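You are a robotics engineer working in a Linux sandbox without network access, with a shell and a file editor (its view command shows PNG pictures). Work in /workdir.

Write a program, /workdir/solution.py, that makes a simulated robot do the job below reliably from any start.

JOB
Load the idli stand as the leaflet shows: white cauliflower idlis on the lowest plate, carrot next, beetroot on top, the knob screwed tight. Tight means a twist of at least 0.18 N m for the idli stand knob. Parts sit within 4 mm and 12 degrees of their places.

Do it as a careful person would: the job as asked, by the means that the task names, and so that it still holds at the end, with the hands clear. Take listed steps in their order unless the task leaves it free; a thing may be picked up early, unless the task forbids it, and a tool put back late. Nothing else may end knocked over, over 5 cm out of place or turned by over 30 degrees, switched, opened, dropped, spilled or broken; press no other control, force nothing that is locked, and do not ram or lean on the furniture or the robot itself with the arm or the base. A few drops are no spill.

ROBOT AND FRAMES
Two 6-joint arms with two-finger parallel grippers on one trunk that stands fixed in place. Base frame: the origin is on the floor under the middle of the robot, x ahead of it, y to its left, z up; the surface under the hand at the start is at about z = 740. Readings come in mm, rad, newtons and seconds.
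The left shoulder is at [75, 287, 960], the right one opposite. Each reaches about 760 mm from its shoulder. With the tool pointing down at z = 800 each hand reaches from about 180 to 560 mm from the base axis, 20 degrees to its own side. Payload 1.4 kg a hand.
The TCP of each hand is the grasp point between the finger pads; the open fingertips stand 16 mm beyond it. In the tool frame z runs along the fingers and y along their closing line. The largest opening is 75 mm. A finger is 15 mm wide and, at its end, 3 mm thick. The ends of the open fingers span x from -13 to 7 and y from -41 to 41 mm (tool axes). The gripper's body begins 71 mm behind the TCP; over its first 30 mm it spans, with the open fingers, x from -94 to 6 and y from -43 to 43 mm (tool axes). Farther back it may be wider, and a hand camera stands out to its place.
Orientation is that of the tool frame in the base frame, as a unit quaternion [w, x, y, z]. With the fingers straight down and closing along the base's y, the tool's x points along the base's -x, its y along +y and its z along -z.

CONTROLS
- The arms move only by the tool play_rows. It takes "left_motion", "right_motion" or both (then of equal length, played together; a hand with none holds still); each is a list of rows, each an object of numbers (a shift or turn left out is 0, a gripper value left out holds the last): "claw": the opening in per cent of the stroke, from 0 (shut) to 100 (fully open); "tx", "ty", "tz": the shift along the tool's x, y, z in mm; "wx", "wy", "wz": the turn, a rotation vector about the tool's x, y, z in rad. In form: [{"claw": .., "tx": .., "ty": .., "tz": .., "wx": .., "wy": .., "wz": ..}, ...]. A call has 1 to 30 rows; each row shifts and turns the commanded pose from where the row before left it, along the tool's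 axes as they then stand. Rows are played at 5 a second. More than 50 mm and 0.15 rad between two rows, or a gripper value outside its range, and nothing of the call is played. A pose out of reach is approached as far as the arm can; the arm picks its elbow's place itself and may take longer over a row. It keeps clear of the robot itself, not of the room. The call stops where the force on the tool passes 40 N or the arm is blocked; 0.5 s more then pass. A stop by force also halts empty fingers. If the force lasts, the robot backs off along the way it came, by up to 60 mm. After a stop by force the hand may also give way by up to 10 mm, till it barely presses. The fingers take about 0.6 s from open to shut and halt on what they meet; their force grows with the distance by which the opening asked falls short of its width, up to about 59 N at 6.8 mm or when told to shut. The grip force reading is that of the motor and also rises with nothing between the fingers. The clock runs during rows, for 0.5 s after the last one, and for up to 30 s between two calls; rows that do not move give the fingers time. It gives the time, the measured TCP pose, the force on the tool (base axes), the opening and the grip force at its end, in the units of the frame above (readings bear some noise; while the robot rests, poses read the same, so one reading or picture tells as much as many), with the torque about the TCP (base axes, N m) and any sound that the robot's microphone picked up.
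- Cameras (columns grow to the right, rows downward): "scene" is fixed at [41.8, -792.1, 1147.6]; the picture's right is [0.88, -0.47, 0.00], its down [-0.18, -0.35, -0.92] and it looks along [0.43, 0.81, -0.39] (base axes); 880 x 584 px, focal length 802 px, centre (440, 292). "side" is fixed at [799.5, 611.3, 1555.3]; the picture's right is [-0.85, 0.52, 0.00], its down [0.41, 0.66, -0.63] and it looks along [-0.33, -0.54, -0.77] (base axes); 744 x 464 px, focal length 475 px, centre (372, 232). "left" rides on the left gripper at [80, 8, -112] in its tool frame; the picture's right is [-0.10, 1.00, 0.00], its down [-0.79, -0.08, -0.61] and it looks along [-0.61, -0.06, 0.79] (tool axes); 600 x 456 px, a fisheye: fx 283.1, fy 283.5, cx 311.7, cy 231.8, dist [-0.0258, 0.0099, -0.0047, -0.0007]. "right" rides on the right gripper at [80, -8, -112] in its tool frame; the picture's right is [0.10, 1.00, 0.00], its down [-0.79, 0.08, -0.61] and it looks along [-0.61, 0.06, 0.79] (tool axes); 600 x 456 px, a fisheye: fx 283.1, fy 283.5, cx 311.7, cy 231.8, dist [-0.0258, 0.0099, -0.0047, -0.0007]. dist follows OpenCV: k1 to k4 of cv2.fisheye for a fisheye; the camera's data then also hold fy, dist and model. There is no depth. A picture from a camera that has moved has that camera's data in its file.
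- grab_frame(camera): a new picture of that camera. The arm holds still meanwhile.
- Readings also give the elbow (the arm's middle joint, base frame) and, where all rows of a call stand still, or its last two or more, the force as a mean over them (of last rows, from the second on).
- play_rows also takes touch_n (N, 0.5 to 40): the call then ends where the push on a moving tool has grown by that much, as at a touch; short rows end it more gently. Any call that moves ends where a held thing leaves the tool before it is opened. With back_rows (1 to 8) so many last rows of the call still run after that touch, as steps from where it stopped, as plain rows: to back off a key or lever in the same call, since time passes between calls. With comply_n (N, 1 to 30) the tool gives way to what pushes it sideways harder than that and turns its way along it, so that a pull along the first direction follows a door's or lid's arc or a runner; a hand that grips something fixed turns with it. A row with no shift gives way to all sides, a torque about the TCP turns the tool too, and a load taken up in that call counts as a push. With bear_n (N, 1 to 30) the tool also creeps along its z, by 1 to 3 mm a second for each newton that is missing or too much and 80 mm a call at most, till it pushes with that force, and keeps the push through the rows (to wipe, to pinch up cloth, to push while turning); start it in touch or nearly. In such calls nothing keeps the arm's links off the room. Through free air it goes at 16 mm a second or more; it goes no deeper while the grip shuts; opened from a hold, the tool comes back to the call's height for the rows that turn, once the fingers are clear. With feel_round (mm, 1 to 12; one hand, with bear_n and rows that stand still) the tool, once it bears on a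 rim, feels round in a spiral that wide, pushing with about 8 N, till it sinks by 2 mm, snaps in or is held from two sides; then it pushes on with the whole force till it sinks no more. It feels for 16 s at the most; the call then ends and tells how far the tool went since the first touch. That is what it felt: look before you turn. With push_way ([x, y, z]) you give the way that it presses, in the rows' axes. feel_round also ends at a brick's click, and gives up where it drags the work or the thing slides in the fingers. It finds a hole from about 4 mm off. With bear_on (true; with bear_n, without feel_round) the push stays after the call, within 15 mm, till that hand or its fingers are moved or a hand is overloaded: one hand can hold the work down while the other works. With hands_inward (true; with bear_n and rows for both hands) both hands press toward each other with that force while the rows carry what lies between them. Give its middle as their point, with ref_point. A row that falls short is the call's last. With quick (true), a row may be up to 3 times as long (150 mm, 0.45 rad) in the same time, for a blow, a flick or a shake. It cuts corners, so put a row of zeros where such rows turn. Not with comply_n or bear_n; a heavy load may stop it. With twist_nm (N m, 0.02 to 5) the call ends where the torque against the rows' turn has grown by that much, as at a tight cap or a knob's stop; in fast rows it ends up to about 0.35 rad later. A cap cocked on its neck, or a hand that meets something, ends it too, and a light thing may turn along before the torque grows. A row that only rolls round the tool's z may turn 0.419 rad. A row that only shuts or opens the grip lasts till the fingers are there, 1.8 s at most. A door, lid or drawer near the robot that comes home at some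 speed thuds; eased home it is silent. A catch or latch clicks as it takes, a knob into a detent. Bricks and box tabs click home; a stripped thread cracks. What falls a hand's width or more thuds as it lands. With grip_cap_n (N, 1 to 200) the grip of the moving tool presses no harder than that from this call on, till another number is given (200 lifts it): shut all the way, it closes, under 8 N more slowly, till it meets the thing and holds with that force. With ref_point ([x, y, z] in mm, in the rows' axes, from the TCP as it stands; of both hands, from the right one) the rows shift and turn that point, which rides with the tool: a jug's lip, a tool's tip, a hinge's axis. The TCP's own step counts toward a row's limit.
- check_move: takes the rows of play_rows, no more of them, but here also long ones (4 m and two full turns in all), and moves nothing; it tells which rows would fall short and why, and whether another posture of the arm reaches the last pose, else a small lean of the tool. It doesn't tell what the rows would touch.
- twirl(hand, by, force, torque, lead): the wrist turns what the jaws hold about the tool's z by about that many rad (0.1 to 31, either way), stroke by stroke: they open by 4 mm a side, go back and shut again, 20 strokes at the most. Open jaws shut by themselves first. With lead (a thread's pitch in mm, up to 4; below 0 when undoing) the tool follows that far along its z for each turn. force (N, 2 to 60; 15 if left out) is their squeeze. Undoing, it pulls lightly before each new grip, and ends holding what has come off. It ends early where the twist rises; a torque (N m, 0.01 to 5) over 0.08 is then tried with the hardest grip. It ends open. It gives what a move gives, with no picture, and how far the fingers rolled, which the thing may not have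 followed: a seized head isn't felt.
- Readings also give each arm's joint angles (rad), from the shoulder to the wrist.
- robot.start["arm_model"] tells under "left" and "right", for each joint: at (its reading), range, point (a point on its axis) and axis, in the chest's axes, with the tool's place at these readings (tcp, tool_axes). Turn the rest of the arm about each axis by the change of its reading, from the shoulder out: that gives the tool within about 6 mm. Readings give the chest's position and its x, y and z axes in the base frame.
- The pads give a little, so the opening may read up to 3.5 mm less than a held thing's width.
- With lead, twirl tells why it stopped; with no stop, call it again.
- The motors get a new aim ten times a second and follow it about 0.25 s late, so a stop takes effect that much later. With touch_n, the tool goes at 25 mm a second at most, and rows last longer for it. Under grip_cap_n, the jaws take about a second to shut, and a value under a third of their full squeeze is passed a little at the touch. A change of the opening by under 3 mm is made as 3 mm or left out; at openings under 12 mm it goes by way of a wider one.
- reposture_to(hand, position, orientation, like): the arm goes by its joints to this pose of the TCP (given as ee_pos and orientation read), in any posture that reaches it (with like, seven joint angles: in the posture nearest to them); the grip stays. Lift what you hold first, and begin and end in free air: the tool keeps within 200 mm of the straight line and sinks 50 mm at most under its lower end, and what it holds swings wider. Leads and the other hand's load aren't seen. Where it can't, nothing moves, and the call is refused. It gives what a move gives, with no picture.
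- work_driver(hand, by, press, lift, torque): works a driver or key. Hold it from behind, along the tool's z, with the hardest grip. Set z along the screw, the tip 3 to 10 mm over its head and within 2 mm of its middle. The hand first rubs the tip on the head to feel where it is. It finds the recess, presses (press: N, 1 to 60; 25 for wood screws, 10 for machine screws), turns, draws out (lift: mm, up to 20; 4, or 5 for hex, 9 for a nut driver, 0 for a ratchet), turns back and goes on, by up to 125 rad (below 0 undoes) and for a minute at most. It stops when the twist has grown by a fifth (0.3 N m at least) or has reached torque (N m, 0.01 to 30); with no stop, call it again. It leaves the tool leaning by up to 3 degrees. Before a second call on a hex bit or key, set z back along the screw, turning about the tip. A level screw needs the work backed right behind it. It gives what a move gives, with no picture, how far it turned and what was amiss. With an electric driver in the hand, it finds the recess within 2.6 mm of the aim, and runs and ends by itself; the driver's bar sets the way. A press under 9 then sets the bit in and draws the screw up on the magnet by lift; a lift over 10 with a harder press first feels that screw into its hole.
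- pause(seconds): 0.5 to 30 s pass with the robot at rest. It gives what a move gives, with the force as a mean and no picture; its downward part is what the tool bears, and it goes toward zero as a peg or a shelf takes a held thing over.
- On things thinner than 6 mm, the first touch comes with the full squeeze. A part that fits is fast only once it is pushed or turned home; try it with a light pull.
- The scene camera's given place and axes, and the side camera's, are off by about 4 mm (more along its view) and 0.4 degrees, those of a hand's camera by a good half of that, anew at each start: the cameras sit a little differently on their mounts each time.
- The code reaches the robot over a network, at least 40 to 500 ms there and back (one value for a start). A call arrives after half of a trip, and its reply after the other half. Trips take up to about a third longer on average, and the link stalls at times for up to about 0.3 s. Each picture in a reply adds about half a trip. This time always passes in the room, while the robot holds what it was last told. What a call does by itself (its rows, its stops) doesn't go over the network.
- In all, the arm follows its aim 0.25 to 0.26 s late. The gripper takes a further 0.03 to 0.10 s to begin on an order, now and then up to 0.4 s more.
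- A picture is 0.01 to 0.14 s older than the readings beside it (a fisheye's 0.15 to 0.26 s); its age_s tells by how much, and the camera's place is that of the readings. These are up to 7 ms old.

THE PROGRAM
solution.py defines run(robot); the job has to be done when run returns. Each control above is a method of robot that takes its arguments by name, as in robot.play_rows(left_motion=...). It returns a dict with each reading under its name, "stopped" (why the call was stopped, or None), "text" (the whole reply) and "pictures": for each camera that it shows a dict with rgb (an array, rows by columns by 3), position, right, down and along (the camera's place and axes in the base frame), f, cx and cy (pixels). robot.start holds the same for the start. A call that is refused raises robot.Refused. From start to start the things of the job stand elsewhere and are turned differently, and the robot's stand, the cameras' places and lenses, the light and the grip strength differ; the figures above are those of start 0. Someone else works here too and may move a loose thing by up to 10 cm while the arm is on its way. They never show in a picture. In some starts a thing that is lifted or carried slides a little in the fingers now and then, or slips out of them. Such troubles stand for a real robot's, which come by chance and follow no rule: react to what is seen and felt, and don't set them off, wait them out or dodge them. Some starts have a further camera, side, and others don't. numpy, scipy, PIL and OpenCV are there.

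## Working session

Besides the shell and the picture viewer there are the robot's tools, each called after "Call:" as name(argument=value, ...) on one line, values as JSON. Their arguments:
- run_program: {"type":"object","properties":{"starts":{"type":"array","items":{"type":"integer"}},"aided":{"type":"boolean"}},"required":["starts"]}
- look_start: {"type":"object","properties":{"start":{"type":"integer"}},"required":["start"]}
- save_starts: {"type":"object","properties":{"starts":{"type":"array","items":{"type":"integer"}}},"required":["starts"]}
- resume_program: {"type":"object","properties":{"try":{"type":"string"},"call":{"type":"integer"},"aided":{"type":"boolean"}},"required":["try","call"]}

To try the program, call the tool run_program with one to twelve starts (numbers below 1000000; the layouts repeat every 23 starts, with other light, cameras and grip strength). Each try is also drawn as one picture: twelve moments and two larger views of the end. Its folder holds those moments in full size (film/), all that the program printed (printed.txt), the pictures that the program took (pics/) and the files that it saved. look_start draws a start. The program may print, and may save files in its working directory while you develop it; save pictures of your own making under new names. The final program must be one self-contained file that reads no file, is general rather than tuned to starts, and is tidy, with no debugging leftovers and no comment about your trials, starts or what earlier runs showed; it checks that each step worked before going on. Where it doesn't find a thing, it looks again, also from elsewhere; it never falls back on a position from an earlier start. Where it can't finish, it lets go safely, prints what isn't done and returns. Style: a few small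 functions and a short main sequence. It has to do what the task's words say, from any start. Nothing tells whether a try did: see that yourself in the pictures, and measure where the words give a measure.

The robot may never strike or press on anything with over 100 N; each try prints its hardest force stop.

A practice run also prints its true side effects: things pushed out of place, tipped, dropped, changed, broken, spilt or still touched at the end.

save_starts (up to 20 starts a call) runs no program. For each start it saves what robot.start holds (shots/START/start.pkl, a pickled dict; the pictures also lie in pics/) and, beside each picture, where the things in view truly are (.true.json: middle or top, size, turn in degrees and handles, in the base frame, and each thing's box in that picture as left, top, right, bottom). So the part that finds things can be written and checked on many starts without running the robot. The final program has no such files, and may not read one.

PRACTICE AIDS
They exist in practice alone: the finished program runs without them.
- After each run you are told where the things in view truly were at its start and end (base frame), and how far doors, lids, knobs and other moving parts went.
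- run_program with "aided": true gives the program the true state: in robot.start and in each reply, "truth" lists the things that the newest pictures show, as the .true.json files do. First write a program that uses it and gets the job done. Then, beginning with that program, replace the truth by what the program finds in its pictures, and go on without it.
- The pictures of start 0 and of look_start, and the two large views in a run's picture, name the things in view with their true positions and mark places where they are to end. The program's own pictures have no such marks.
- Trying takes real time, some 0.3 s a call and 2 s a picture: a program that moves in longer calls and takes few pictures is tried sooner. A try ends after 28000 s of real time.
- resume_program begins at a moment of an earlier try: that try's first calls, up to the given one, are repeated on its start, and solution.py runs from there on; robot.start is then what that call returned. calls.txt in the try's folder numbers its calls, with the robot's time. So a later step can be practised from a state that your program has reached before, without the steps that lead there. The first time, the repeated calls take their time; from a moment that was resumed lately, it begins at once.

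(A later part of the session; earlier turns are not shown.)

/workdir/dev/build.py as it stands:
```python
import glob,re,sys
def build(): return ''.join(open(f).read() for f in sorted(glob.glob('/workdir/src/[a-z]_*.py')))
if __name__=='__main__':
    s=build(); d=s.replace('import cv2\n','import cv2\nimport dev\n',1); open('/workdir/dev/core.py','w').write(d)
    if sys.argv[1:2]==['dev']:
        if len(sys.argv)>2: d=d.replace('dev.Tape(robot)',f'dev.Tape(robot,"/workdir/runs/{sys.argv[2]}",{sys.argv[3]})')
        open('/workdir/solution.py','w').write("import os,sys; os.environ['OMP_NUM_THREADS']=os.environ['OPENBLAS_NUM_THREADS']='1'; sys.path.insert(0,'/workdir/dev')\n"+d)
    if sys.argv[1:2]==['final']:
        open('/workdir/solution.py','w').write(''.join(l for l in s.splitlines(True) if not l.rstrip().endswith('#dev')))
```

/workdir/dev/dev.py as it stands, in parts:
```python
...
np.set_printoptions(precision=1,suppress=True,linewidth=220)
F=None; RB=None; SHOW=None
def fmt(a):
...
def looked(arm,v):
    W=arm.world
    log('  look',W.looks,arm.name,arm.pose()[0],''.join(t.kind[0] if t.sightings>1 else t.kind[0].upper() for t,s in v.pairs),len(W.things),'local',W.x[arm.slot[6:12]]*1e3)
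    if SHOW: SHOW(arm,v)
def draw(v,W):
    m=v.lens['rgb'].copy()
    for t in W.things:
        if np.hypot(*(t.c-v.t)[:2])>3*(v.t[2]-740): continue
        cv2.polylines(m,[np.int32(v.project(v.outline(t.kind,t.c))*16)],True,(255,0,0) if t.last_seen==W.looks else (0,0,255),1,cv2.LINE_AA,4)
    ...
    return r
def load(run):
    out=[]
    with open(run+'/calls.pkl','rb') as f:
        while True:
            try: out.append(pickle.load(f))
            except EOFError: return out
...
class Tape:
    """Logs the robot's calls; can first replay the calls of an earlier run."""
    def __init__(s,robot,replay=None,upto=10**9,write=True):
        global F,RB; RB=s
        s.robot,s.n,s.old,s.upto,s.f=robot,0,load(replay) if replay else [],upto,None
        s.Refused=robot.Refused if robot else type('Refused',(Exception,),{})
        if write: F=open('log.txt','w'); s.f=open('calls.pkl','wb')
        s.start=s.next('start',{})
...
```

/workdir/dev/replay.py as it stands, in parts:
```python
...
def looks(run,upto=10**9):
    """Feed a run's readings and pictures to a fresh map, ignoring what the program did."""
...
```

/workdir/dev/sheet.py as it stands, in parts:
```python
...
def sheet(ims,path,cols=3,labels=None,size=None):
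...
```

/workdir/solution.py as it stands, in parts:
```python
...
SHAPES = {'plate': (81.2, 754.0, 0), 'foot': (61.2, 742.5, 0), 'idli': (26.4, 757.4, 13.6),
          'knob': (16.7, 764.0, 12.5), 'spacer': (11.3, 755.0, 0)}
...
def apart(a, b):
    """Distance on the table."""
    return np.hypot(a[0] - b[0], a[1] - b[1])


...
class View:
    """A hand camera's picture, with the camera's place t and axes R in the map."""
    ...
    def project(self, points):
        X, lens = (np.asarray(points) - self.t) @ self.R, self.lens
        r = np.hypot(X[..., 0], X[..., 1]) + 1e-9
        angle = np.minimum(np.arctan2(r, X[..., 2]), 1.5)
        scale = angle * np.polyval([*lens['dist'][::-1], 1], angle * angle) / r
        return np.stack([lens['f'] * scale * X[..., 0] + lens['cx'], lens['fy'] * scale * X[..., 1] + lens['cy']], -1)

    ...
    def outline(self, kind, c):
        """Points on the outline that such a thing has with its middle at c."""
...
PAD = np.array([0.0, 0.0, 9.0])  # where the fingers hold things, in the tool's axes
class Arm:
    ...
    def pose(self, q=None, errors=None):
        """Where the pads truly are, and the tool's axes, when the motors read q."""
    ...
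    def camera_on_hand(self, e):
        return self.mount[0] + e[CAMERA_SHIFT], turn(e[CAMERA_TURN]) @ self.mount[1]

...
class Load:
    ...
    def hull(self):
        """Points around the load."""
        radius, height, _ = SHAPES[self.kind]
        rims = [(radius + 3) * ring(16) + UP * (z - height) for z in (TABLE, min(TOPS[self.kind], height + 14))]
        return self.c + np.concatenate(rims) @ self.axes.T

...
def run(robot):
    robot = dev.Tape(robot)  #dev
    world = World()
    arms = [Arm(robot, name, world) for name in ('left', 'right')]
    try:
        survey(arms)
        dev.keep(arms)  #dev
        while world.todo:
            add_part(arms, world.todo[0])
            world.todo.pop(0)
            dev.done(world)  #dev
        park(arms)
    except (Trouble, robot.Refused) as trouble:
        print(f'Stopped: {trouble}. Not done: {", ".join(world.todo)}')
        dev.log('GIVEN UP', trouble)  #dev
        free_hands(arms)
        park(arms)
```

```bash
cd /workdir && python3 - <<'E'
s=open('dev/dev.py').read()
s=s.replace("    if SHOW: SHOW(arm,v)\n","""    if SHOW: SHOW(arm,v)
    if G:
        pickle.dump(dict(n=RB.n-1,arm=arm.name,t=v.t,R=v.R,gap=arm.gap,mount=arm.camera_on_hand(W.x[arm.slot]),hull=arm.held.hull() if arm.held else None,pose=arm.pose(),q=arm.q,e=W.x[:54],
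            things=[(t.name,t.kind,t.c,t.last_seen==W.looks,t.sightings) for t in W.things],stand=W.stand and W.stand.c,yaw=W.rod_yaw,site=W.site,back=W.back),G); G.flush()
""").replace("F=None; RB=None; SHOW=None","F=None; G=None; RB=None; SHOW=None").replace("global F,RB; RB=s","global F,G,RB; RB=s").replace("s.f=open('calls.pkl','wb')","s.f=open('calls.pkl','wb'); G=open('looks.pkl','wb')")
s=s.replace("def load(run):\n    out=[]\n    with open(run+'/calls.pkl','rb') as f:","def load(run,name='calls'):\n    out=[]\n    with open(run+'/'+name+'.pkl','rb') as f:")
open('dev/dev.py','w').write(s)
E
cat > tmp/relook.py <<'E'
import os; os.environ['OMP_NUM_THREADS']=os.environ['OPENBLAS_NUM_THREADS']='1'
import sys; sys.path.insert(0,'/workdir/dev')
import dev,io,contextlib
run=os.path.abspath(sys.argv[1]); src=open(run+'/solution.py').read().replace('robot = dev.Tape(robot)','pass')
ns={}; exec(src,ns)
rb=dev.Tape(None,run,int(sys.argv[2]) if len(sys.argv)>2 else 10**9,write=False); dev.G=open(run+'/looks.pkl','wb'); dev.F=open('/dev/null','w'); dev.keep=lambda a:None
try:
    with contextlib.redirect_stdout(io.StringIO()): ns['run'](rb)
except BaseException as e: print(run,rb.n,len(rb.old),repr(e))
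E
cat > dev/show.py <<'E'
"""show.py RUN n1 n2 a-b ...: the pictures of these calls with the map drawn in."""
import os; os.environ['OMP_NUM_THREADS']=os.environ['OPENBLAS_NUM_THREADS']='1'
import sys; sys.path.insert(0,'/workdir/dev')
import dev; from core import *; from sheet import sheet
_c={}
def data(run):
    if run not in _c: _c.clear(); _c[run]=dev.load(run),{l['n']:l for l in dev.load(run,'looks')}
    return _c[run]
def picture(run,n):
    L,K=data(run); e=L[n]; p=dict(e['r']['pictures'][e['kw']['camera']]); p['rgb']=cv2.imdecode(p['rgb'],1); return p
def view(run,n):
    L,K=data(run); l=K[n]; t,R=l['mount']
    v=View(picture(run,n),(t+PAD,R),l['gap'],None if l['hull'] is None else l['hull']+PAD); v.t,v.R=l['t'],l['R']; return v,l
def drawn(run,n):
    L,K=data(run)
    if n not in K: return picture(run,n)['rgb']
    v,l=view(run,n); m=v.lens['rgb'].copy()
    for name,kind,c,seen,k in l['things']:
        if apart(c,v.t)<3*(v.t[2]-740) and kind in SHAPES:
            P=v.project(v.outline(kind,c))
            for p in P[::2]: cv2.circle(m,tuple(np.int32(p*16)),10,(255,0,0) if seen else (0,0,255),-1,cv2.LINE_AA,4)
    return m
def numbers(run,args):
    L,K=data(run); out=[]
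    for a in args:
        a,b=map(int,(a.split('-')*2)[:2]); out+=[n for n in range(a,min(b+1,len(L))) if L[n]['name']=='grab_frame']
    return out
if __name__=='__main__':
    ims=[];lab=[];args=sys.argv[1:]
    while args:
        run='/workdir/runs/'+args.pop(0); ns=[]
        while args and '_' not in args[0]: ns.append(args.pop(0))
        for n in numbers(run,ns): ims.append(drawn(run,n)); lab.append(run.split('start')[1]+':'+str(n))
    cols=1 if len(ims)==1 else 2 if len(ims)<=4 else 3 if len(ims)<=9 else 4
    sheet(ims,'/workdir/tmp/a.png',cols,lab,(600,456) if cols<4 else (450,342))
E
cat dev/sheet.py; python3 dev/build.py
(for i in 1 2 3 4 6; do python3 tmp/relook.py runs/013_start$i; done) & (for i in 7 9 10 11 0; do python3 tmp/relook.py runs/013_start$i; done); wait
```

```text
import cv2,numpy as np
def sheet(ims,path,cols=3,labels=None,size=None):
    h,w=size[::-1] if size else ims[0].shape[:2]; out=[]
    for i,m in enumerate(ims):
        m=np.ascontiguousarray(m)
        if m.ndim==2: m=np.dstack([m]*3)
        m=cv2.resize(np.clip(m,0,255).astype(np.uint8),(w,h),interpolation=cv2.INTER_CUBIC)
        if labels: cv2.putText(m,str(labels[i]),(4,16),0,.55,(255,255,0),1,cv2.LINE_AA)
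        out.append(m)
    while len(out)%cols: out.append(out[0]*0)
    cv2.imwrite(path,np.vstack([np.hstack(out[i:i+cols]) for i in range(0,len(out),cols)])[...,::-1])
/workdir/runs/013_start1 352 352 Trouble('a pose is out of reach')
```

```bash
cd /workdir && python3 dev/show.py 013_start1 236-241 340-344 013_start3 277-281 013_start4 88-91 179-182 013_start6 297-301 013_start9 241-245 013_start10 541-545 589-593 013_start11 94-96 104-106 165-169; for p in "1 241" "1 344" "3 281" "4 91" "4 182" "6 301" "9 245" "10 545" "10 593" "11 96" "11 106" "11 169"; do set -- $p; echo "== $p"; awk -v n=$2 '$1>=n-4 && $1<=n' runs/013_start$1/log.txt | grep -v TRUE | cut -c1-170; done
```

```text
== 1 241
 237 TEXT reposture_to [stops so far: 1]
 238 TEXT play_rows [stops so far: 1]
 239   travel left [565.4 282.5 819.2] spare 19.18 1 ends 44.18
 239 TEXT play_rows [stops so far: 1]
 241    pruned plate [565.4 282.5 753.7] 17 True
 241    pruned plate [465.3 435.  753.8] 10 True
 241   look 66 left [566.2 282.2 821.2] PP 17 local [ 0.   0.1  0.  -0.  -0.2 -0. ]
 241 TROUBLE plate the plate is not where it was
 241 TEXT play_rows [stops so far: 1]
== 1 344
 340 TEXT reposture_to [stops so far: 1]
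 341 TEXT play_rows [stops so far: 1]
 342   travel left [533.1 -43.1 806.2] spare 17.86 1 ends 42.86
 342 TEXT play_rows [stops so far: 1]
 344    pruned beetroot [ 504.9 -140.6  757.6] 37 True
 344    pruned spacer [533.1 -43.1 754.7] 48 False
 344    pruned beetroot [ 579.6 -214.4  757.6] 25 False
 344   look 90 left [533.8 -43.8 807.5] IIK 12 local [ 0.   0.  -0.  -0.3 -0.1 -0.2]
 344 TROUBLE spacer the spacer is not where it was
 344 TEXT play_rows [stops so far: 1]
== 3 281
 278   look 72 left [545.3 153.4 819.2] p 14 local [-2.7 -0.1  0.3  3.1  4.9 -0.5]
 278    holes 24 0.25 [-0.5  2.6 -0.5] [  0.3   0.  -11.4]
 278  grip plate [544.4 152.9 753.5] [left [270.  25. 240.]] 4.32
 279   travel left [544.4 152.9 819. ] spare 19.01 1 ends 44.01
 281    pruned plate [544.4 152.9 753.5] 30 True
 281   look 73 left [543.9 153.  819.1] P 14 local [-2.4 -0.3  0.2  3.   3.9 -0.5]
 281 TROUBLE plate the plate is not where it was
== 4 91
  89   travel left [492.4  16.6 934.9] spare 1.05 1 ends 19.59
  91    pruned foot [492.4  16.6 742.4] 15 False
  91    pruned spacer [378.6 -41.1 754.9] 11 True
  91    pruned spacer [617.6  89.  755.3] 11 False
  91    pruned spacer [ 379.  -122.3  755. ] 3 False
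  91   look 38 left [490.8  16.6 933.4] FISSS 27 local [-0.1 -0.1 -0.  -0.   0.1  0. ]
  91 TROUBLE foot the foot is not where it was
  91  missing {'foot': 1, 'spacer': 1}
  91   travel left [470. 110. 965.] spare 43.44 1 ends 68.44
== 4 182
 180   travel right [ 375.  -213.8  815.1] spare 12.01 1 ends 37.01
 182    pruned white [ 375.  -213.8  758. ] 20 False
 182    pruned beetroot [ 449.  -220.7  757.7] 18 True
 182    pruned carrot [ 522.5 -227.   757.5] 14 True
 182    pruned beetroot [ 362.2 -364.2  757.4] 8 False
 182    pruned carrot [ 368.6 -288.9  757.6] 10 False
 182   look 62 right [ 373.5 -215.1  813.7] II 20 local [ 0.1 -0.   0.   0.2 -0.4 -0.2]
 182 TROUBLE white the idli is not where it was
== 6 301
 298   look 77 right [264.9  15.2 880.5] ss 16 local [-0.   0.  -0.  -0.4 -0.3  0.1]
 298  in cup [ 0.1 -0.8  0. ] 0.91
 298 DONE 10 left; t 406.10
 298  grip carrot [558.3 -54.6 757.9] [right [240. -30. 260.]] 7.75
 299   travel right [558.3 -54.6 815. ] spare 3.00 4 ends 14.36
 301   look 78 right [555.5 -57.1 812.8] ii 16 local [-2.8 -0.6 -0.4 -0.2  3.4  2.3]
 301 TROUBLE carrot the idli is not where it was
== 9 245
 243   travel left [449.  -93.8 806.7] spare 17.84 1 ends 42.84
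 245    pruned spacer [449.  -93.8 755.2] 21 False
 245   look 68 left [447.4 -96.9 808.7] iii 16 local [ 1.9 -0.1 -0.1 -0.7 -2.2  0.5]
 245 TROUBLE spacer the spacer is not where it was
== 10 545
 542   look 134 right [388.1  72.3 929.8] pk 6 local [-1.7 -0.9 -0.8 -4.2  2.7 -1.5]
 542  in cup [-0.3  1.9  0. ] 0.90
 542 DONE 3 left; t 898.00
 542  grip beetroot [ 546.  -379.8  758. ] [right [260. -20. 270.]] 6.30
 543   travel right [ 546.  -379.8  815.1] spare 2.33 2 ends 30.85
 545    pruned beetroot [ 546.  -379.8  758. ] 17 True
 545   look 135 right [ 544.7 -380.3  813.6] I 6 local [-0.2 -0.1 -0.1 -0.5  0.3 -0.2]
 545 TROUBLE beetroot the idli is not where it was
== 10 593
 590   look 145 left [336.6  63.8 936.5] p 4 local [-0.1 -0.1 -0.   0.8 -0.6  1.6]
 590 DONE 1 left; t 976.80
 590  grip knob [591.3 104.3 764.5] None inf
 590  grip knob [591.3 104.3 764.5] [left [130. -30. 130.]] 3.70
 591   travel left [591.3 104.3 819.5] spare 3.00 4 ends 24.37
 593   look 146 left [588.9 103.5 817.7]  4 local [-0.  -0.  -0.   0.1 -0.1  0.2]
 593 TROUBLE knob the knob is not where it was
== 11 96
  93   look 33 left [491.  -92.8 939.5] fiiiiiiiiss 21 local [ 0.5 -0.  -0.3 -3.1  0.7 -0.4]
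  93 site [312. -84. 740.] [459.30 331.90]
  93  grip foot [489.7 -92.6 742.2] [left [100. -45. 130.]] 4.33
  94   travel left [489.7 -92.6 934.7] spare 3.00 4 ends 19.21
  96   look 34 left [486.6 -91.9 927.9] iiiiis 21 local [ 0.8  0.1 -0.  -1.4  1.5  0. ]
  96 TROUBLE foot the foot is not where it was
== 11 106
 103   look 37 left [334.   54.6 980.4] pppfiiiiiiiissss 21 local [ 0.6  0.2 -0.1  0.   2.  -0.3]
 103 site [312. -84. 740.] [459.30 331.90]
 103  grip foot [574.5 -61.8 742.5] [left [140. -45. 130.]] 3.66
 104   travel left [574.5 -61.8 935. ] spare 3.00 1 ends 19.44
 106   look 38 left [573.3 -61.  936.5] iiii 21 local [ 0.1 -0.1 -0.2 -1.4  1.6 -2.3]
 106 TROUBLE foot the foot is not where it was
 106  missing {'foot': 1}
 106   travel left [522.4 107.3 960. ] spare 3.00 4 ends 20.55
== 11 169
 166   look 52 right [312.3 -85.3 934.7] ppfks 20 local [ 0.2 -0.3 -0.2  0.8 -0.9 -2.5]
 166 DONE 19 left; t 219.70
 166  grip spacer [233.3 -51.1 755.2] [right [300. -48. 190.]] 12.09
 167   travel right [233.3 -51.1 806.7] spare -5.79 5 ends 5.41
 169   look 53 right [232.1 -50.6 804.9] f 20 local [ 1.   0.1  0.2  0.7 -2.4  0.1]
 169 TROUBLE plate the spacer is not where it was
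```

View /workdir/tmp/a.png

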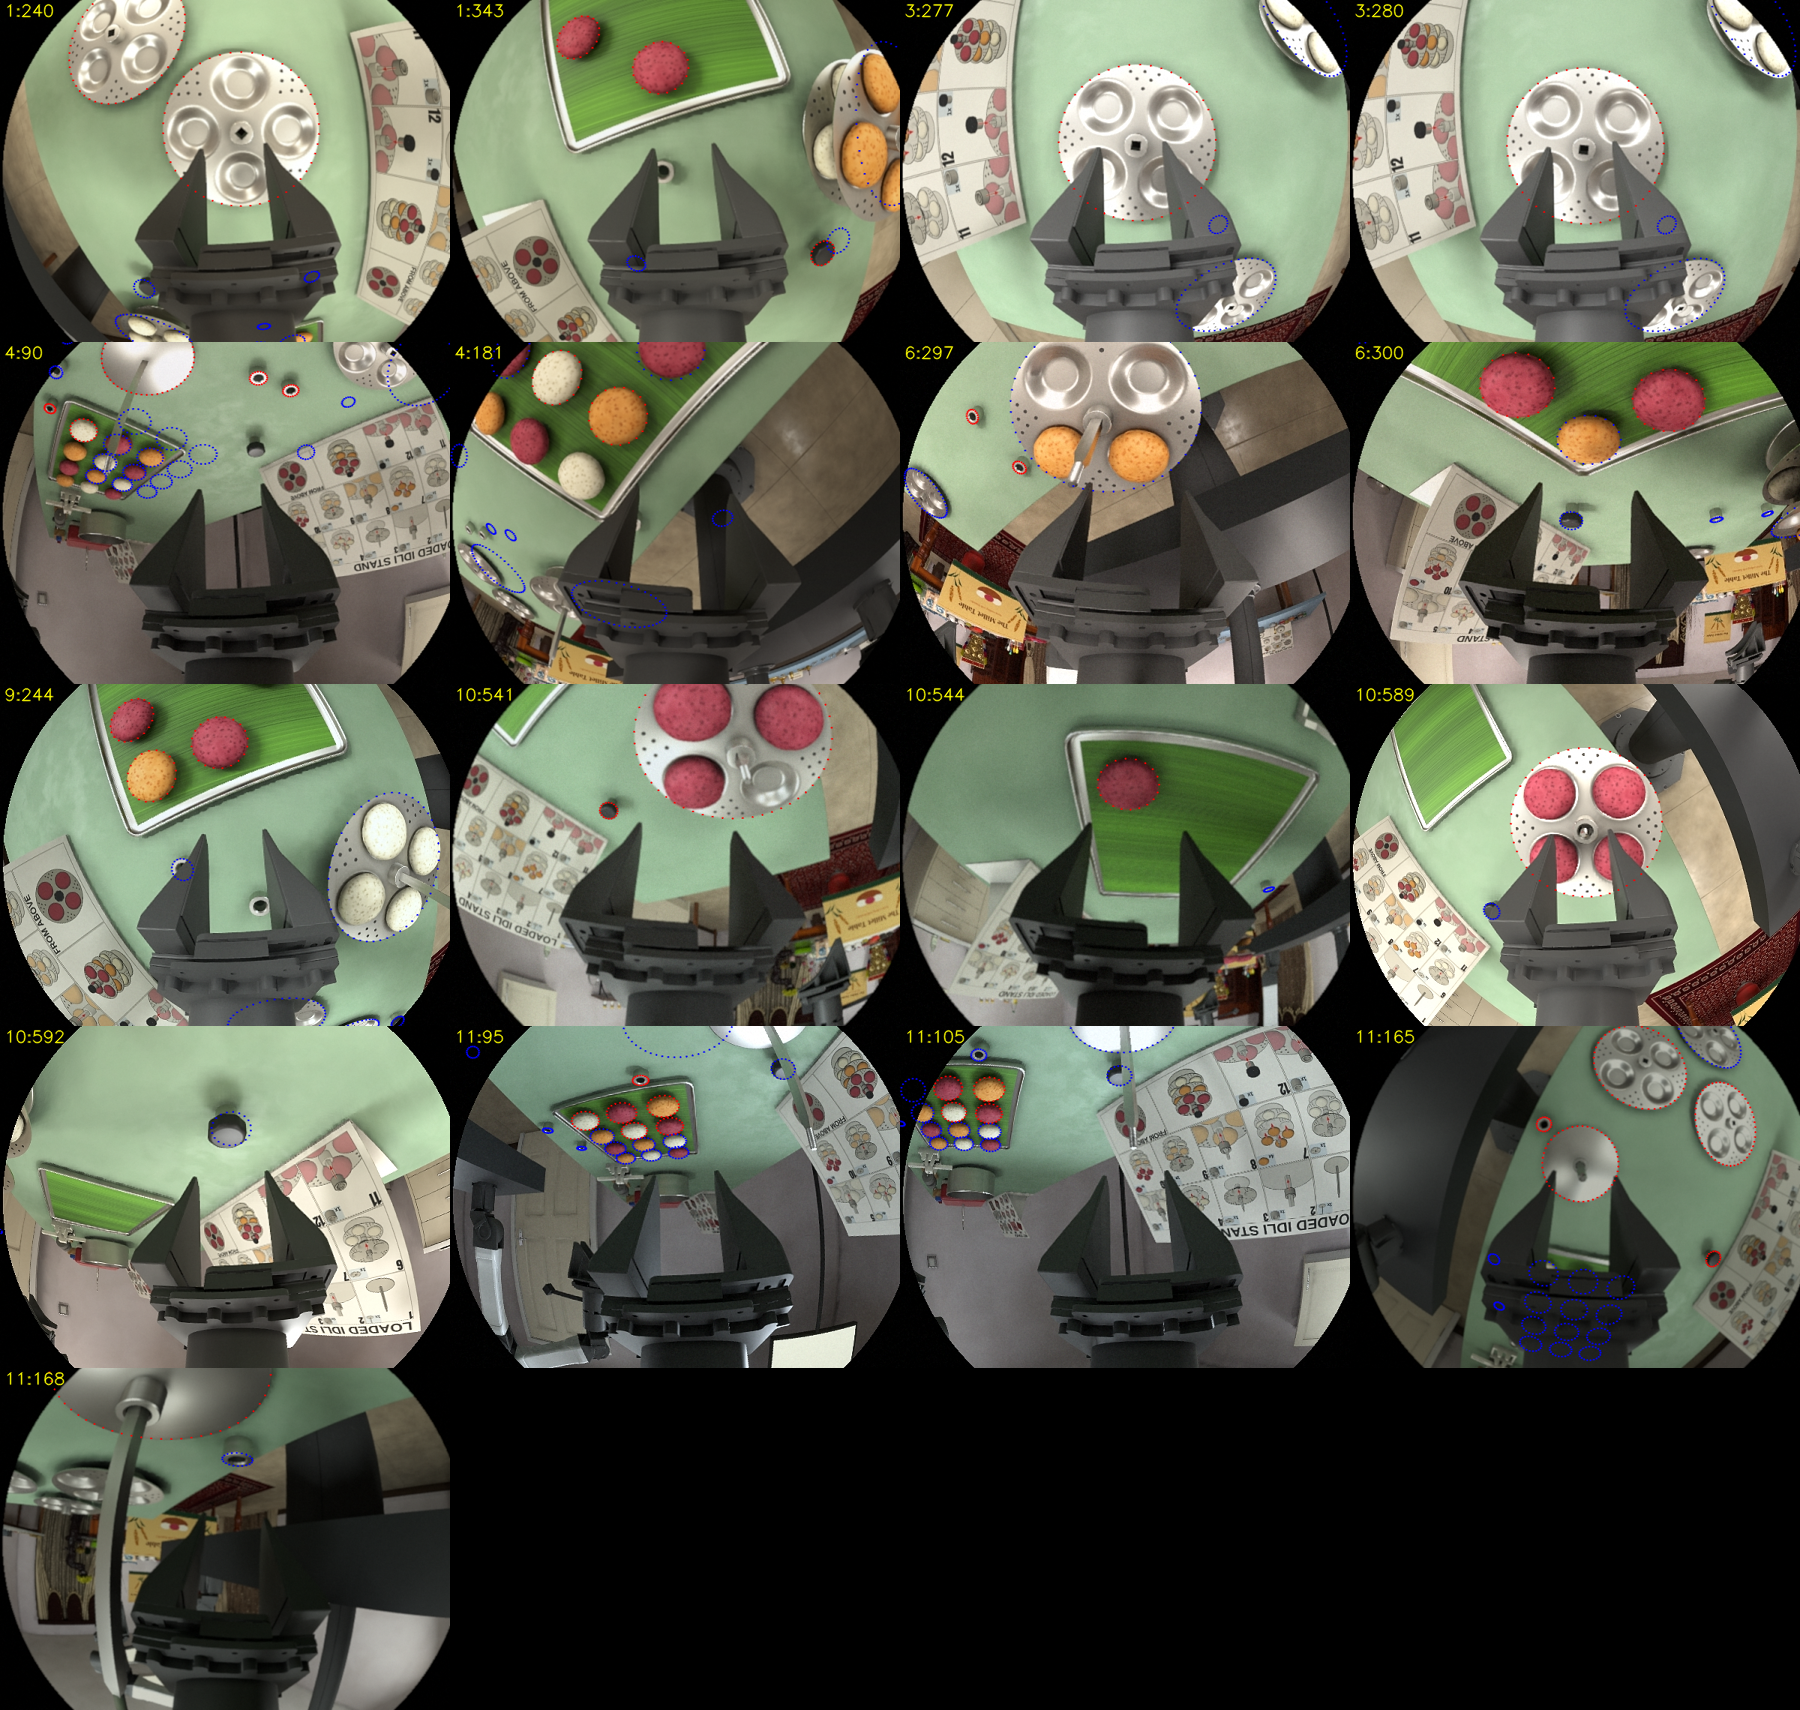

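```bash
cd /workdir && cat > tmp/maperr.py <<'E'
import sys; sys.path.insert(0,'/workdir/dev')
from show import *
run='/workdir/runs/'+sys.argv[1]; L,K=data(run); a=int(sys.argv[2]); b=int(sys.argv[3])
for n,l in K.items():
    if a<=n<=b:
        tr=L[n]['r'].get('truth'); tr=tr['things'] if isinstance(tr,dict) else tr
        out=[]
        for name,kind,c,seen,k in l['things']:
            if seen:
                T=[t for t in tr or [] if {'foot':'stand','idli':'idli'}.get(kind,kind) in t['name'] and (kind in('foot','plate','spacer','knob') or ' plate' not in t['name'])]
                d=min([np.array(t['centre'])[:2]-c[:2] for t in T],key=np.linalg.norm,default=np.array([99,99]))
                if np.linalg.norm(d)<60: out.append(f'{kind[0]}{k}({d[0]:.0f},{d[1]:.0f})')
        print(n,l['arm'][0],l['pose'][0].round(),np.round(l['q'],2).tolist(),' '.join(out[:8]))
E
python3 - <<'E'
import sys; sys.path.insert(0,'/workdir/dev')
import dev
L=dev.load('/workdir/runs/013_start4'); print([t['name'] for t in L[0]['r']['truth']['things']] if isinstance(L[0]['r']['truth'],dict) else [t['name'] for t in L[0]['r']['truth']])
E
python3 tmp/maperr.py 013_start4 0 200
```

```text
['idli stand foot', 'spacer', 'idli plate', 'small cauliflower idli', 'small cauliflower idli', 'small cauliflower idli', 'small cauliflower idli', 'spacer', 'idli plate', 'small carrot idli', 'small carrot idli', 'small carrot idli', 'small carrot idli', 'spacer', 'idli plate', 'small beetroot idli']
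1 l [ 250.   96. 1006.] [0.7, 0.16, 1.49, 1.49, 1.56, 0.7] p1(2,16) i1(18,26) i1(19,21) i1(19,19) i1(17,21) i1(17,17) i1(9,-55) i1(14,16)
3 r [ 260. -474.  980.] [-0.68, 0.08, 1.66, 1.4, 1.58, -0.67] i2(-18,-20) i2(-20,-22) i1(-31,-24) s0(-41,23) i0(-31,-25)
6 l [365. 290. 967.] [-0.01, 0.19, 1.61, 1.13, 1.63, 0.02] p2(33,30) i2(-37,-33) s2(38,29) i1(-39,-34) p1(33,34) p1(29,31) f1(37,32) s1(36,33)
8 l [397. 248. 948.] [-0.18, 0.47, 1.43, 1.34, 1.27, 1.17] p3(31,29) p2(31,33) s2(34,33) s2(-13,13)
10 l [349. 119. 963.] [0.25, 0.34, 1.5, 1.31, 1.39, 1.35] p4(32,29) s3(36,28) f2(35,30) s3(35,31) s3(-12,12)
12 l [352.  39. 971.] [0.64, 0.46, 1.23, 1.23, 1.69, 0.42] p5(31,29) i3(-38,-35) i3(-33,40) i3(-34,38) s4(36,28) i2(-36,38) p3(31,33) p2(28,31)
14 l [469. 112. 964.] [0.37, 0.5, 1.23, 0.95, 1.64, 0.07] i4(-32,39) i4(-33,37) p4(31,34) f4(36,31) s5(34,32) s5(-13,13) i2(41,31) i2(39,34)
16 l [493. 329. 929.] [-0.12, 0.56, 1.27, 0.93, 1.56, -0.14] p5(31,34) p3(27,31) s6(34,33) s6(-13,13)
18 l [328. 338. 888.] [0.13, 0.26, 1.96, 1.02, 1.93, -1.28] p6(31,33) p4(28,31) s7(-13,13)
20 l [300. 380. 889.] [-0.63, 0.41, 1.76, 1.2, 1.36, 0.71] p6(31,29) p7(31,33) p5(27,31)
24 r [ 381. -298.  975.] [-0.06, 0.09, 1.69, 1.21, 1.58, -0.06] i4(-34,-33) i5(-35,-32) i1(-35,-31) f1(-38,-31) i1(-35,-31) i1(-36,-31) i1(-30,45) i1(-35,-31)
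26 r [ 402. -247.  950.] [-0.23, 0.32, 1.63, 1.36, 1.23, 1.16] i6(-35,-31) i2(-35,-30) f2(-35,-30) i2(-35,-30) i2(-29,45) i2(-34,-30) i2(39,-34) i2(-35,-30)
28 r [ 351. -118.  961.] [0.26, 0.16, 1.74, 1.32, 1.33, 1.4] i3(-35,-30) f3(-36,-28) i3(-35,-29) i3(-36,-29) s3(-36,32) s2(-37,-29) s2(-37,-27)
30 r [350. -42. 969.] [0.7, 0.27, 1.5, 1.23, 1.63, 0.53] i4(-34,-30) f4(-34,-28) i2(-34,-30) i4(-34,-29) i3(-34,-29) i3(40,-34) i4(-35,-29) s4(-34,32)
32 r [ 469. -113.  967.] [0.39, 0.3, 1.51, 0.93, 1.59, 0.14] i5(-33,-30) f5(-35,-28) i3(-34,-30) i3(-28,46) i4(-34,-29) i4(39,-34) i5(-35,-29) s4(-35,-29)
34 r [ 490. -333.  929.] [-0.17, 0.37, 1.54, 0.92, 1.48, -0.14] i6(-34,-30) i7(-34,-30) i5(-34,-30) f6(-35,-28) i4(-34,-30) i5(-35,-29) i4(-29,46) i5(-34,-29)
36 r [ 330. -341.  888.] [0.1, 0.09, 2.18, 1.02, 1.88, -1.26] i7(-33,-30) i8(-34,-29) i5(-34,-30) i2(-33,-29)
38 r [ 298. -378.  889.] [-0.75, 0.3, 1.91, 1.25, 1.34, 0.64] i8(-33,-30) i9(-34,-29) i6(-34,-29) i6(-34,-29) i6(-35,-29) i5(-28,47) i6(-34,-29) i6(39,-33)
40 r [ 299. -380.  891.] [-0.76, 0.31, 1.89, 1.25, 1.34, 0.64] i9(-33,-30) i10(-34,-29) i7(-34,-29) i7(-34,-29) i7(-35,-29) i6(-28,47) i7(-34,-29) i7(39,-33)
42 r [ 330. -341.  890.] [0.1, 0.08, 2.17, 1.03, 1.87, -1.26] i10(-33,-30) i11(-34,-29) i8(-34,-30) i5(-33,-29)
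44 r [ 381. -299.  969.] [-0.11, 0.1, 1.71, 1.2, 1.52, -0.09] i11(-33,-30) i12(-34,-29) i8(-34,-29) f7(-35,-28) i9(-34,-30) i8(-35,-29) i7(-28,46) i8(-34,-29)
46 r [ 399. -479.  902.] [-0.55, 0.58, 1.34, 1.26, 1.55, -0.52] i13(-34,-29) i9(-34,-29) f8(-35,-28) i10(-34,-29) i9(-35,-29) i9(-34,-29) i9(39,-33) i10(-35,-29)
48 r [ 402. -249.  948.] [-0.24, 0.32, 1.64, 1.36, 1.22, 1.14] i14(-34,-29) i10(-34,-30) f9(-35,-28) i10(-35,-29) i8(-29,46) i10(-34,-29) i10(39,-33) i11(-35,-29)
50 r [ 480. -449.  900.] [-0.34, 0.68, 1.18, 1.31, 1.54, -1.37] i12(-34,-30) i15(-34,-29) i11(-35,-29) i11(-34,-29) i7(-34,-28)
52 r [ 491. -331.  931.] [-0.17, 0.37, 1.54, 0.92, 1.48, -0.14] i13(-34,-30) i16(-34,-29) i11(-35,-29) f10(-36,-28) i12(-35,-29) i11(-35,-29) i9(-29,47) i12(-34,-29)
54 r [ 260. -159.  960.] [0.69, -0.14, 1.99, 1.32, 1.52, -0.69] i12(-35,-29) i13(-35,-29) i12(-35,-29) i10(-29,47) i13(-35,-29) i12(39,-33) i13(-36,-29) i5(-35,-28)
56 r [ 526. -405.  899.] [-0.33, 0.52, 1.46, 0.78, 1.4, -0.28] i14(-34,-30) i13(-35,-29) i14(-35,-29) i13(-35,-29) i11(-29,47) i14(-35,-29) i9(-34,-28) i1(-28,46)
58 r [ 512. -414.  908.] [-0.37, 0.48, 1.48, 0.81, 1.39, -0.32] i15(-34,-30) i14(-35,-29) i15(-35,-29) i14(-35,-29) i12(-29,47) i15(-35,-29) i10(-34,-28) i2(-28,46)
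60 r [ 520. -299.  901.] [-0.15, 0.78, 1.01, 1.38, 1.54, 0.91] i16(-34,-30) i17(-35,-29) i15(-35,-29) i16(-35,-29) i15(-35,-29) i13(-29,47) i16(-35,-29) i13(39,-33)
62 r [ 350. -116.  965.] [0.26, 0.14, 1.75, 1.32, 1.32, 1.41] i16(-35,-29) f11(-36,-28) i16(-35,-29) i14(-36,-29) s8(-35,31) s6(-36,-29) s6(-37,-27)
64 r [ 551. -249.  940.] [0.04, 0.42, 1.48, 0.75, 1.56, 0.05] i14(-29,47) i17(-35,-29) i14(39,-33) s9(9,-7) s7(-37,-27) i7(-35,-28) i12(-34,-28)
66 r [ 471. -106.  961.] [0.41, 0.31, 1.52, 0.91, 1.59, 0.15] f12(-36,-28) i17(-35,-29) i15(-29,47) i18(-35,-29) i15(39,-33) i15(-36,-29) s7(-36,-29) s10(9,-7)
68 r [349. -40. 968.] [0.7, 0.26, 1.52, 1.21, 1.64, 0.54] i17(-34,-30) i17(-35,-29) f13(-36,-28) i18(-35,-29) i17(-35,-29) i19(-35,-29) i16(38,-33) i16(-36,-29)
71 r [379.  18. 805.] [0.8, 0.82, 1.33, 1.02, 1.53, -0.23] f14(-36,-28) s10(-36,31) s9(-37,-29)
77 r [380.  21. 803.] [0.8, 0.84, 1.31, 1.03, 1.52, -0.23] f15(-36,-28) s11(-34,33)
79 r [ 379. -124.  805.] [0.52, 0.52, 1.86, 0.8, 1.54, -0.5] i18(-35,-29) i20(-35,-29) i17(39,-33) i17(-36,-29) i9(-35,-28)
85 r [ 380. -120.  801.] [0.53, 0.54, 1.84, 0.81, 1.53, -0.49] i19(-36,-30) i21(-36,-29) i18(37,-34) i18(-36,-29) i10(-36,-29) s3(-37,-30)
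90 l [491.  17. 933.] [0.48, 0.59, 1.26, 0.66, 1.46, -0.21] f1(38,35) i1(35,-40) s1(40,32) s1(37,36) s1(-10,16)
92 l [472. 110. 963.] [0.35, 0.52, 1.2, 0.96, 1.64, 0.06] f2(39,36) i2(36,-39) s2(37,37) s2(-9,17) p1(35,37)
94 l [459. 124. 976.] [0.33, 0.44, 1.27, 0.96, 1.62, 0.03] f3(39,36) i3(36,-39) s3(37,37) s3(-9,18) p2(35,38)
96 l [505. 111. 959.] [0.3, 0.86, 0.63, 1.32, 1.4, -0.58] f4(39,37) s2(41,35) s4(38,38) s4(-9,18) p3(35,39) i1(-38,-30) i1(-38,-30)
98 l [492. 123. 965.] [0.28, 0.78, 0.74, 1.31, 1.4, -0.6] f5(39,37) i4(36,-38) s3(41,35) s5(37,38) s5(-10,18) p4(35,38) i2(-38,-30) i2(-38,-30)
100 l [348.  40. 970.] [0.62, 0.44, 1.25, 1.23, 1.68, 0.4] i18(-35,-30) i18(-36,-31) f6(40,37) i5(36,-38) s4(41,35) s6(38,38) p5(36,38) i3(-38,-31)
102 l [332.  53. 980.] [0.61, 0.36, 1.34, 1.22, 1.67, 0.39] i19(-35,-30) i19(-36,-31) f7(40,37) i6(36,-38) s5(41,35) s7(39,38) p6(36,39) i4(-38,-31)
105 l [415. -49. 932.] [0.69, 0.49, 1.43, 0.59, 1.59, -0.04] i20(-36,-31) f8(40,37) i7(36,-38) s6(41,35) s8(39,38) s6(-8,18) i5(-38,-31) i5(-38,-30)
113 l [418. -49. 936.] [0.68, 0.48, 1.44, 0.57, 1.58, -0.05] i21(-36,-31) f9(39,37) i8(36,-38) s7(41,35) s9(39,38) s7(-8,19) i6(-38,-31) i6(-38,-30)
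116 l [416. -49. 937.] [0.78, 0.58, 1.24, 0.82, 2.0, 0.65] i20(-35,-30) i22(-35,-31) f10(39,38) i9(36,-38) s10(39,39) s8(-8,19) p7(36,40) i7(-38,-31)
120 l [416. -48. 932.] [0.77, 0.59, 1.25, 0.81, 2.01, 0.64] i21(-35,-30) i23(-35,-31) i10(36,-38) s11(39,39) s9(-8,19) p8(36,40) i8(-38,-31) i6(-36,-32)
122 l [324.  38. 915.] [0.65, 0.02, 2.1, 0.38, 1.57, -0.06] i11(36,-38) s8(41,36) s12(39,39) s10(-8,19) p9(36,40) i9(-38,-31)
128 l [327.  40. 933.] [0.64, 0.01, 2.04, 0.45, 1.56, -0.07] i12(36,-38) s9(41,36) s13(39,39) s11(-8,19) p10(36,39) i10(-38,-31) i8(-37,-30) i5(38,-38)
131 l [ 301. -107.  807.] [0.7, 0.85, 1.41, 0.84, 1.14, 1.54] i13(36,-38) s10(41,36) i11(-38,-31) i7(-36,-32) i4(38,-38) i6(38,-38)
137 l [ 301. -108.  806.] [0.7, 0.87, 1.38, 0.86, 1.14, 1.53] i14(36,-38) s11(41,36) i12(-38,-31) i8(-36,-32) i5(38,-38) i7(38,-38)
139 l [330.  40. 937.] [0.34, 0.36, 1.66, 1.1, 1.16, 1.54] i15(36,-38) s12(41,36) s14(38,39) s12(-9,19) i13(-38,-31) i9(-37,-30) i9(-36,-32) f4(37,36)
141 l [328.  40. 927.] [0.35, 0.36, 1.7, 1.04, 1.15, 1.53] i16(36,-38) s13(41,36) s15(38,39) s13(-9,19) i14(-38,-31) i10(-37,-30) i10(-36,-32) f5(37,36)
150 l [328.  39. 933.] [0.34, 0.35, 1.69, 1.07, 1.15, 1.54] i17(36,-38) s14(41,36) s16(38,39) s14(-9,19) i15(-38,-31) i11(-37,-30) i11(-36,-32) f6(38,36)
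153 l [393. 177. 820.] [-0.04, 0.71, 1.62, 0.96, 1.19, 1.12] s17(38,39) s15(-9,19) p11(36,40) p3(36,37) f7(38,36)
156 l [390. 172. 817.] [-0.03, 0.73, 1.61, 0.97, 1.18, 1.12] s18(38,39) s16(-9,19) p12(36,40) p4(36,37) f8(38,36)
161 l [395. 174. 819.] [-0.04, 0.72, 1.6, 0.96, 1.18, 1.13] s19(38,39) s17(-9,19) p13(36,40)
164 l [328.  38. 960.] [0.96, 0.28, 1.67, 1.11, 2.02, -1.74] i22(-35,-30) i24(-36,-31) i18(36,-38) s15(41,36) s20(38,39) s18(-9,19) i16(-38,-31) i12(-37,-30)
166 l [326.  39. 939.] [0.96, 0.29, 1.74, 1.04, 2.01, -1.73] i23(-35,-30) i25(-36,-31) i19(36,-38) s16(41,36) s21(38,39) i17(-38,-31) i13(-37,-30) i13(-36,-32)
176 l [330.  37. 939.] [0.95, 0.3, 1.73, 1.02, 2.01, -1.74] i24(-35,-30) i26(-36,-31) i20(36,-38) s17(41,36) s22(38,39) s19(-9,19) i18(-38,-31) i14(-37,-30)
181 r [ 374. -215.  814.] [0.33, 0.22, 2.24, 0.72, 1.54, -1.75] i1(-38,-29) i1(-37,-28)
184 r [ 373. -215.  866.] [0.33, 0.11, 2.13, 0.94, 1.54, -1.75] i2(-38,-29) i2(-37,-28) i1(-36,-29) i1(36,-33) i1(-38,-29) s1(-39,-30) s1(6,-5) s1(-41,-24)
186 r [ 400. -248.  948.] [-0.25, 0.31, 1.65, 1.36, 1.22, 1.14] i27(-36,-31) i16(-31,45) i3(-37,-30) i3(-37,-29) i2(-36,-31) i2(36,-35) i2(-37,-30) s2(-38,-31)
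188 r [ 386. -266.  958.] [-0.31, 0.28, 1.66, 1.41, 1.23, 1.07] i28(-36,-31) i17(-31,45) i15(-36,-30) i4(-37,-30) i4(-37,-29) i3(-36,-31) i3(36,-35) i3(-37,-30)
190 r [ 380. -300.  970.] [-0.11, 0.08, 1.72, 1.2, 1.52, -0.1] i25(-35,-30) i29(-36,-31) i18(-31,45) i16(-36,-30) i4(-30,45) i5(-37,-30) i5(-37,-29) i4(-36,-31)
192 r [ 365. -315.  980.] [-0.17, 0.03, 1.74, 1.23, 1.51, -0.16] i26(-35,-30) i30(-36,-31) i19(-31,45) i17(-36,-30) i6(-37,-30) i6(-37,-29) i5(-36,-31) i5(36,-35)
195 r [ 454. -148.  813.] [0.43, 0.55, 1.77, 0.86, 1.53, -1.66] i7(-37,-30) i7(-37,-29) i6(-36,-31) i6(36,-35) i6(-37,-30) s5(6,-8) i3(-37,-29)
```

```bash
cd /workdir && python3 tmp/maperr.py 013_start1 190 350;  python3 tmp/maperr.py 013_start3 262 300
```

```text
193 r [324. -78. 840.] [0.73, 0.45, 1.78, 1.02, 1.9, 1.74] s29(5,-0) p6(5,-1)
195 r [322. -76. 819.] [0.73, 0.48, 1.83, 0.94, 1.89, 1.74] i27(6,-1) s30(5,-0) p7(5,-1)
201 r [325. -75. 836.] [0.72, 0.45, 1.79, 0.99, 1.89, 1.73] i28(6,-1) s31(5,-0) s17(5,-1) p8(5,-1)
204 r [ 509. -369.  815.] [-0.16, 0.88, 1.16, 0.99, 1.66, 0.49] i23(6,-1) i12(6,-1) i15(6,-1)
208 r [ 509. -365.  813.] [-0.15, 0.88, 1.17, 0.97, 1.66, 0.48] i24(6,-1) i13(6,-1)
210 r [363. -21. 815.] [0.73, 0.7, 1.48, 0.82, 1.52, -0.2] s32(5,-0)
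215 r [365. -23. 835.] [0.72, 0.67, 1.45, 0.88, 1.52, -0.2] s33(5,-0)
218 r [ 350. -188.  804.] [0.03, 0.4, 2.18, 0.59, 1.21, 1.56] i29(6,-1) s34(5,-0) i25(6,-1) s18(5,-0)
222 r [ 349. -189.  805.] [0.04, 0.39, 2.18, 0.59, 1.21, 1.56] i30(6,-1) s35(5,0) i26(6,-1)
225 r [317. -28. 943.] [1.05, 0.39, 1.56, 1.22, 1.9, -1.62] i31(6,-1) s36(5,-0) p15(5,1) p8(5,0) s22(6,1) i21(6,-1) i14(6,-1) p9(5,-1)
227 r [316. -29. 926.] [1.05, 0.4, 1.61, 1.16, 1.9, -1.62] i32(6,-1) s37(5,-0) p16(5,1) p9(5,0) s23(5,1) i22(6,-1) i15(6,-1) p10(5,-1)
235 r [315. -28. 933.] [1.05, 0.39, 1.6, 1.18, 1.9, -1.63] i33(6,-1) s38(5,-0) p17(5,1) p10(5,0) s24(6,0) i23(6,-1) i16(6,-1) p11(5,-0)
240 l [566. 282. 821.] [0.26, 0.97, 1.07, 1.02, 1.94, -1.51] p1(-2,-5) p1(-5,-7)
243 l [566. 282. 867.] [0.25, 0.94, 0.93, 1.19, 1.94, -1.52] p2(-2,-5) p2(-5,-6)
246 l [574. 290. 821.] [0.23, 1.01, 0.98, 1.06, 1.94, -1.53] p3(-3,-5) p3(-6,-7)
249 l [577. 291. 821.] [0.26, 1.03, 0.98, 1.04, 2.02, -1.51] p4(-3,-6) p4(-6,-7)
255 l [578. 291. 818.] [0.25, 1.04, 0.97, 1.04, 2.03, -1.51] p5(-3,-6)
257 l [315. -29. 957.] [1.23, 0.37, 1.52, 1.07, 2.0, -1.76] i34(6,-1) s39(5,-0) i16(5,-1) i24(6,-1) i27(6,-1) p1(5,-0)
259 l [317. -30. 947.] [1.22, 0.37, 1.56, 1.02, 1.99, -1.76] i35(6,-1) s40(5,-0) i25(6,-1) i28(6,-1) i17(6,-1) p2(5,-0)
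267 l [316. -28. 934.] [1.22, 0.39, 1.59, 0.99, 1.99, -1.76] i36(6,-1) s41(5,-0) i26(6,-1) i29(6,-1) i18(6,-1) p1(5,-0)
272 r [ 429. -215.  813.] [0.24, 0.6, 1.67, 0.8, 1.43, -0.85] i37(6,-1) i27(6,-1) i30(6,-1)
276 r [ 431. -218.  814.] [0.24, 0.6, 1.66, 0.8, 1.43, -0.85] i28(6,-1) i31(6,-1)
278 r [308.  19. 862.] [0.89, 0.61, 1.44, 0.96, 1.52, -0.2] s42(5,-0) s25(6,0)
284 r [310.  17. 878.] [0.88, 0.6, 1.39, 1.03, 1.52, -0.21] s43(5,-0) s26(6,0)
287 r [ 577. -142.  817.] [0.29, 1.15, 0.65, 1.03, 1.6, 0.07] s44(5,-0) s27(6,0) i17(5,-1)
294 r [ 577. -139.  810.] [0.3, 1.15, 0.68, 1.0, 1.6, 0.07] s45(5,-0)
296 r [268. -35. 865.] [0.91, 0.24, 1.97, 0.7, 1.78, 0.66] i29(6,-1)
303 r [268. -33. 882.] [0.9, 0.22, 1.93, 0.77, 1.78, 0.65] s46(5,0) i30(6,-1) i32(6,-1) i19(6,-1)
306 r [ 503. -293.  817.] [-0.04, 1.01, 0.93, 1.24, 1.56, 0.61] i31(6,-1) i33(6,-1) i20(6,-1)
313 r [ 506. -287.  814.] [-0.03, 1.02, 0.92, 1.24, 1.56, 0.62] i32(6,-1) i21(6,-1)
315 r [319. -77. 863.] [0.56, 0.36, 1.83, 1.01, 1.55, 1.73] s47(5,0) s28(5,1)
321 r [324. -75. 882.] [0.56, 0.35, 1.76, 1.08, 1.56, 1.73] s48(5,0) s29(5,1)
324 r [ 432. -365.  815.] [-0.14, 0.59, 1.67, 0.88, 1.4, -1.4] i33(6,-1) i22(6,-1)
330 r [ 435. -367.  815.] [-0.13, 0.6, 1.66, 0.89, 1.39, -1.39] 
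332 r [361. -25. 866.] [0.7, 0.64, 1.38, 1.01, 1.61, 0.3] s30(5,1) i34(6,-1) p2(5,-0)
338 r [364. -25. 885.] [0.7, 0.63, 1.32, 1.08, 1.62, 0.3] s31(5,1) i35(6,-1) p3(5,-0)
343 l [534. -44. 807.] [0.47, 1.2, 0.71, 0.99, 1.16, 1.87] 
263 l [311.  -8. 928.] [0.62, 0.52, 1.43, 1.27, 1.23, 1.5] i24(-1,-1) i22(-2,-2) i19(-2,-2) i19(-1,-1) p13(-3,-2)
274 l [312.  -9. 937.] [0.62, 0.53, 1.39, 1.31, 1.23, 1.49] i25(-1,-1) i23(-2,-2) i20(-2,-2) i20(-1,-1) p14(-3,-2)
277 l [545. 153. 819.] [0.08, 1.04, 1.01, 1.1, 1.15, 1.67] p30(-3,-1)
280 l [544. 153. 819.] [0.08, 1.04, 1.02, 1.1, 1.15, 1.67] p1(-4,-4)
283 l [542. 152. 867.] [0.08, 0.99, 0.92, 1.25, 1.15, 1.66] p2(-4,-4)
286 l [543. 157. 819.] [0.07, 1.03, 1.03, 1.1, 1.15, 1.66] p3(-4,-4)
289 l [543. 157. 813.] [0.07, 1.06, 1.01, 1.11, 1.15, 1.66] p4(-4,-4)
299 l [545. 155. 820.] [0.07, 1.03, 1.02, 1.1, 1.15, 1.66] 
```

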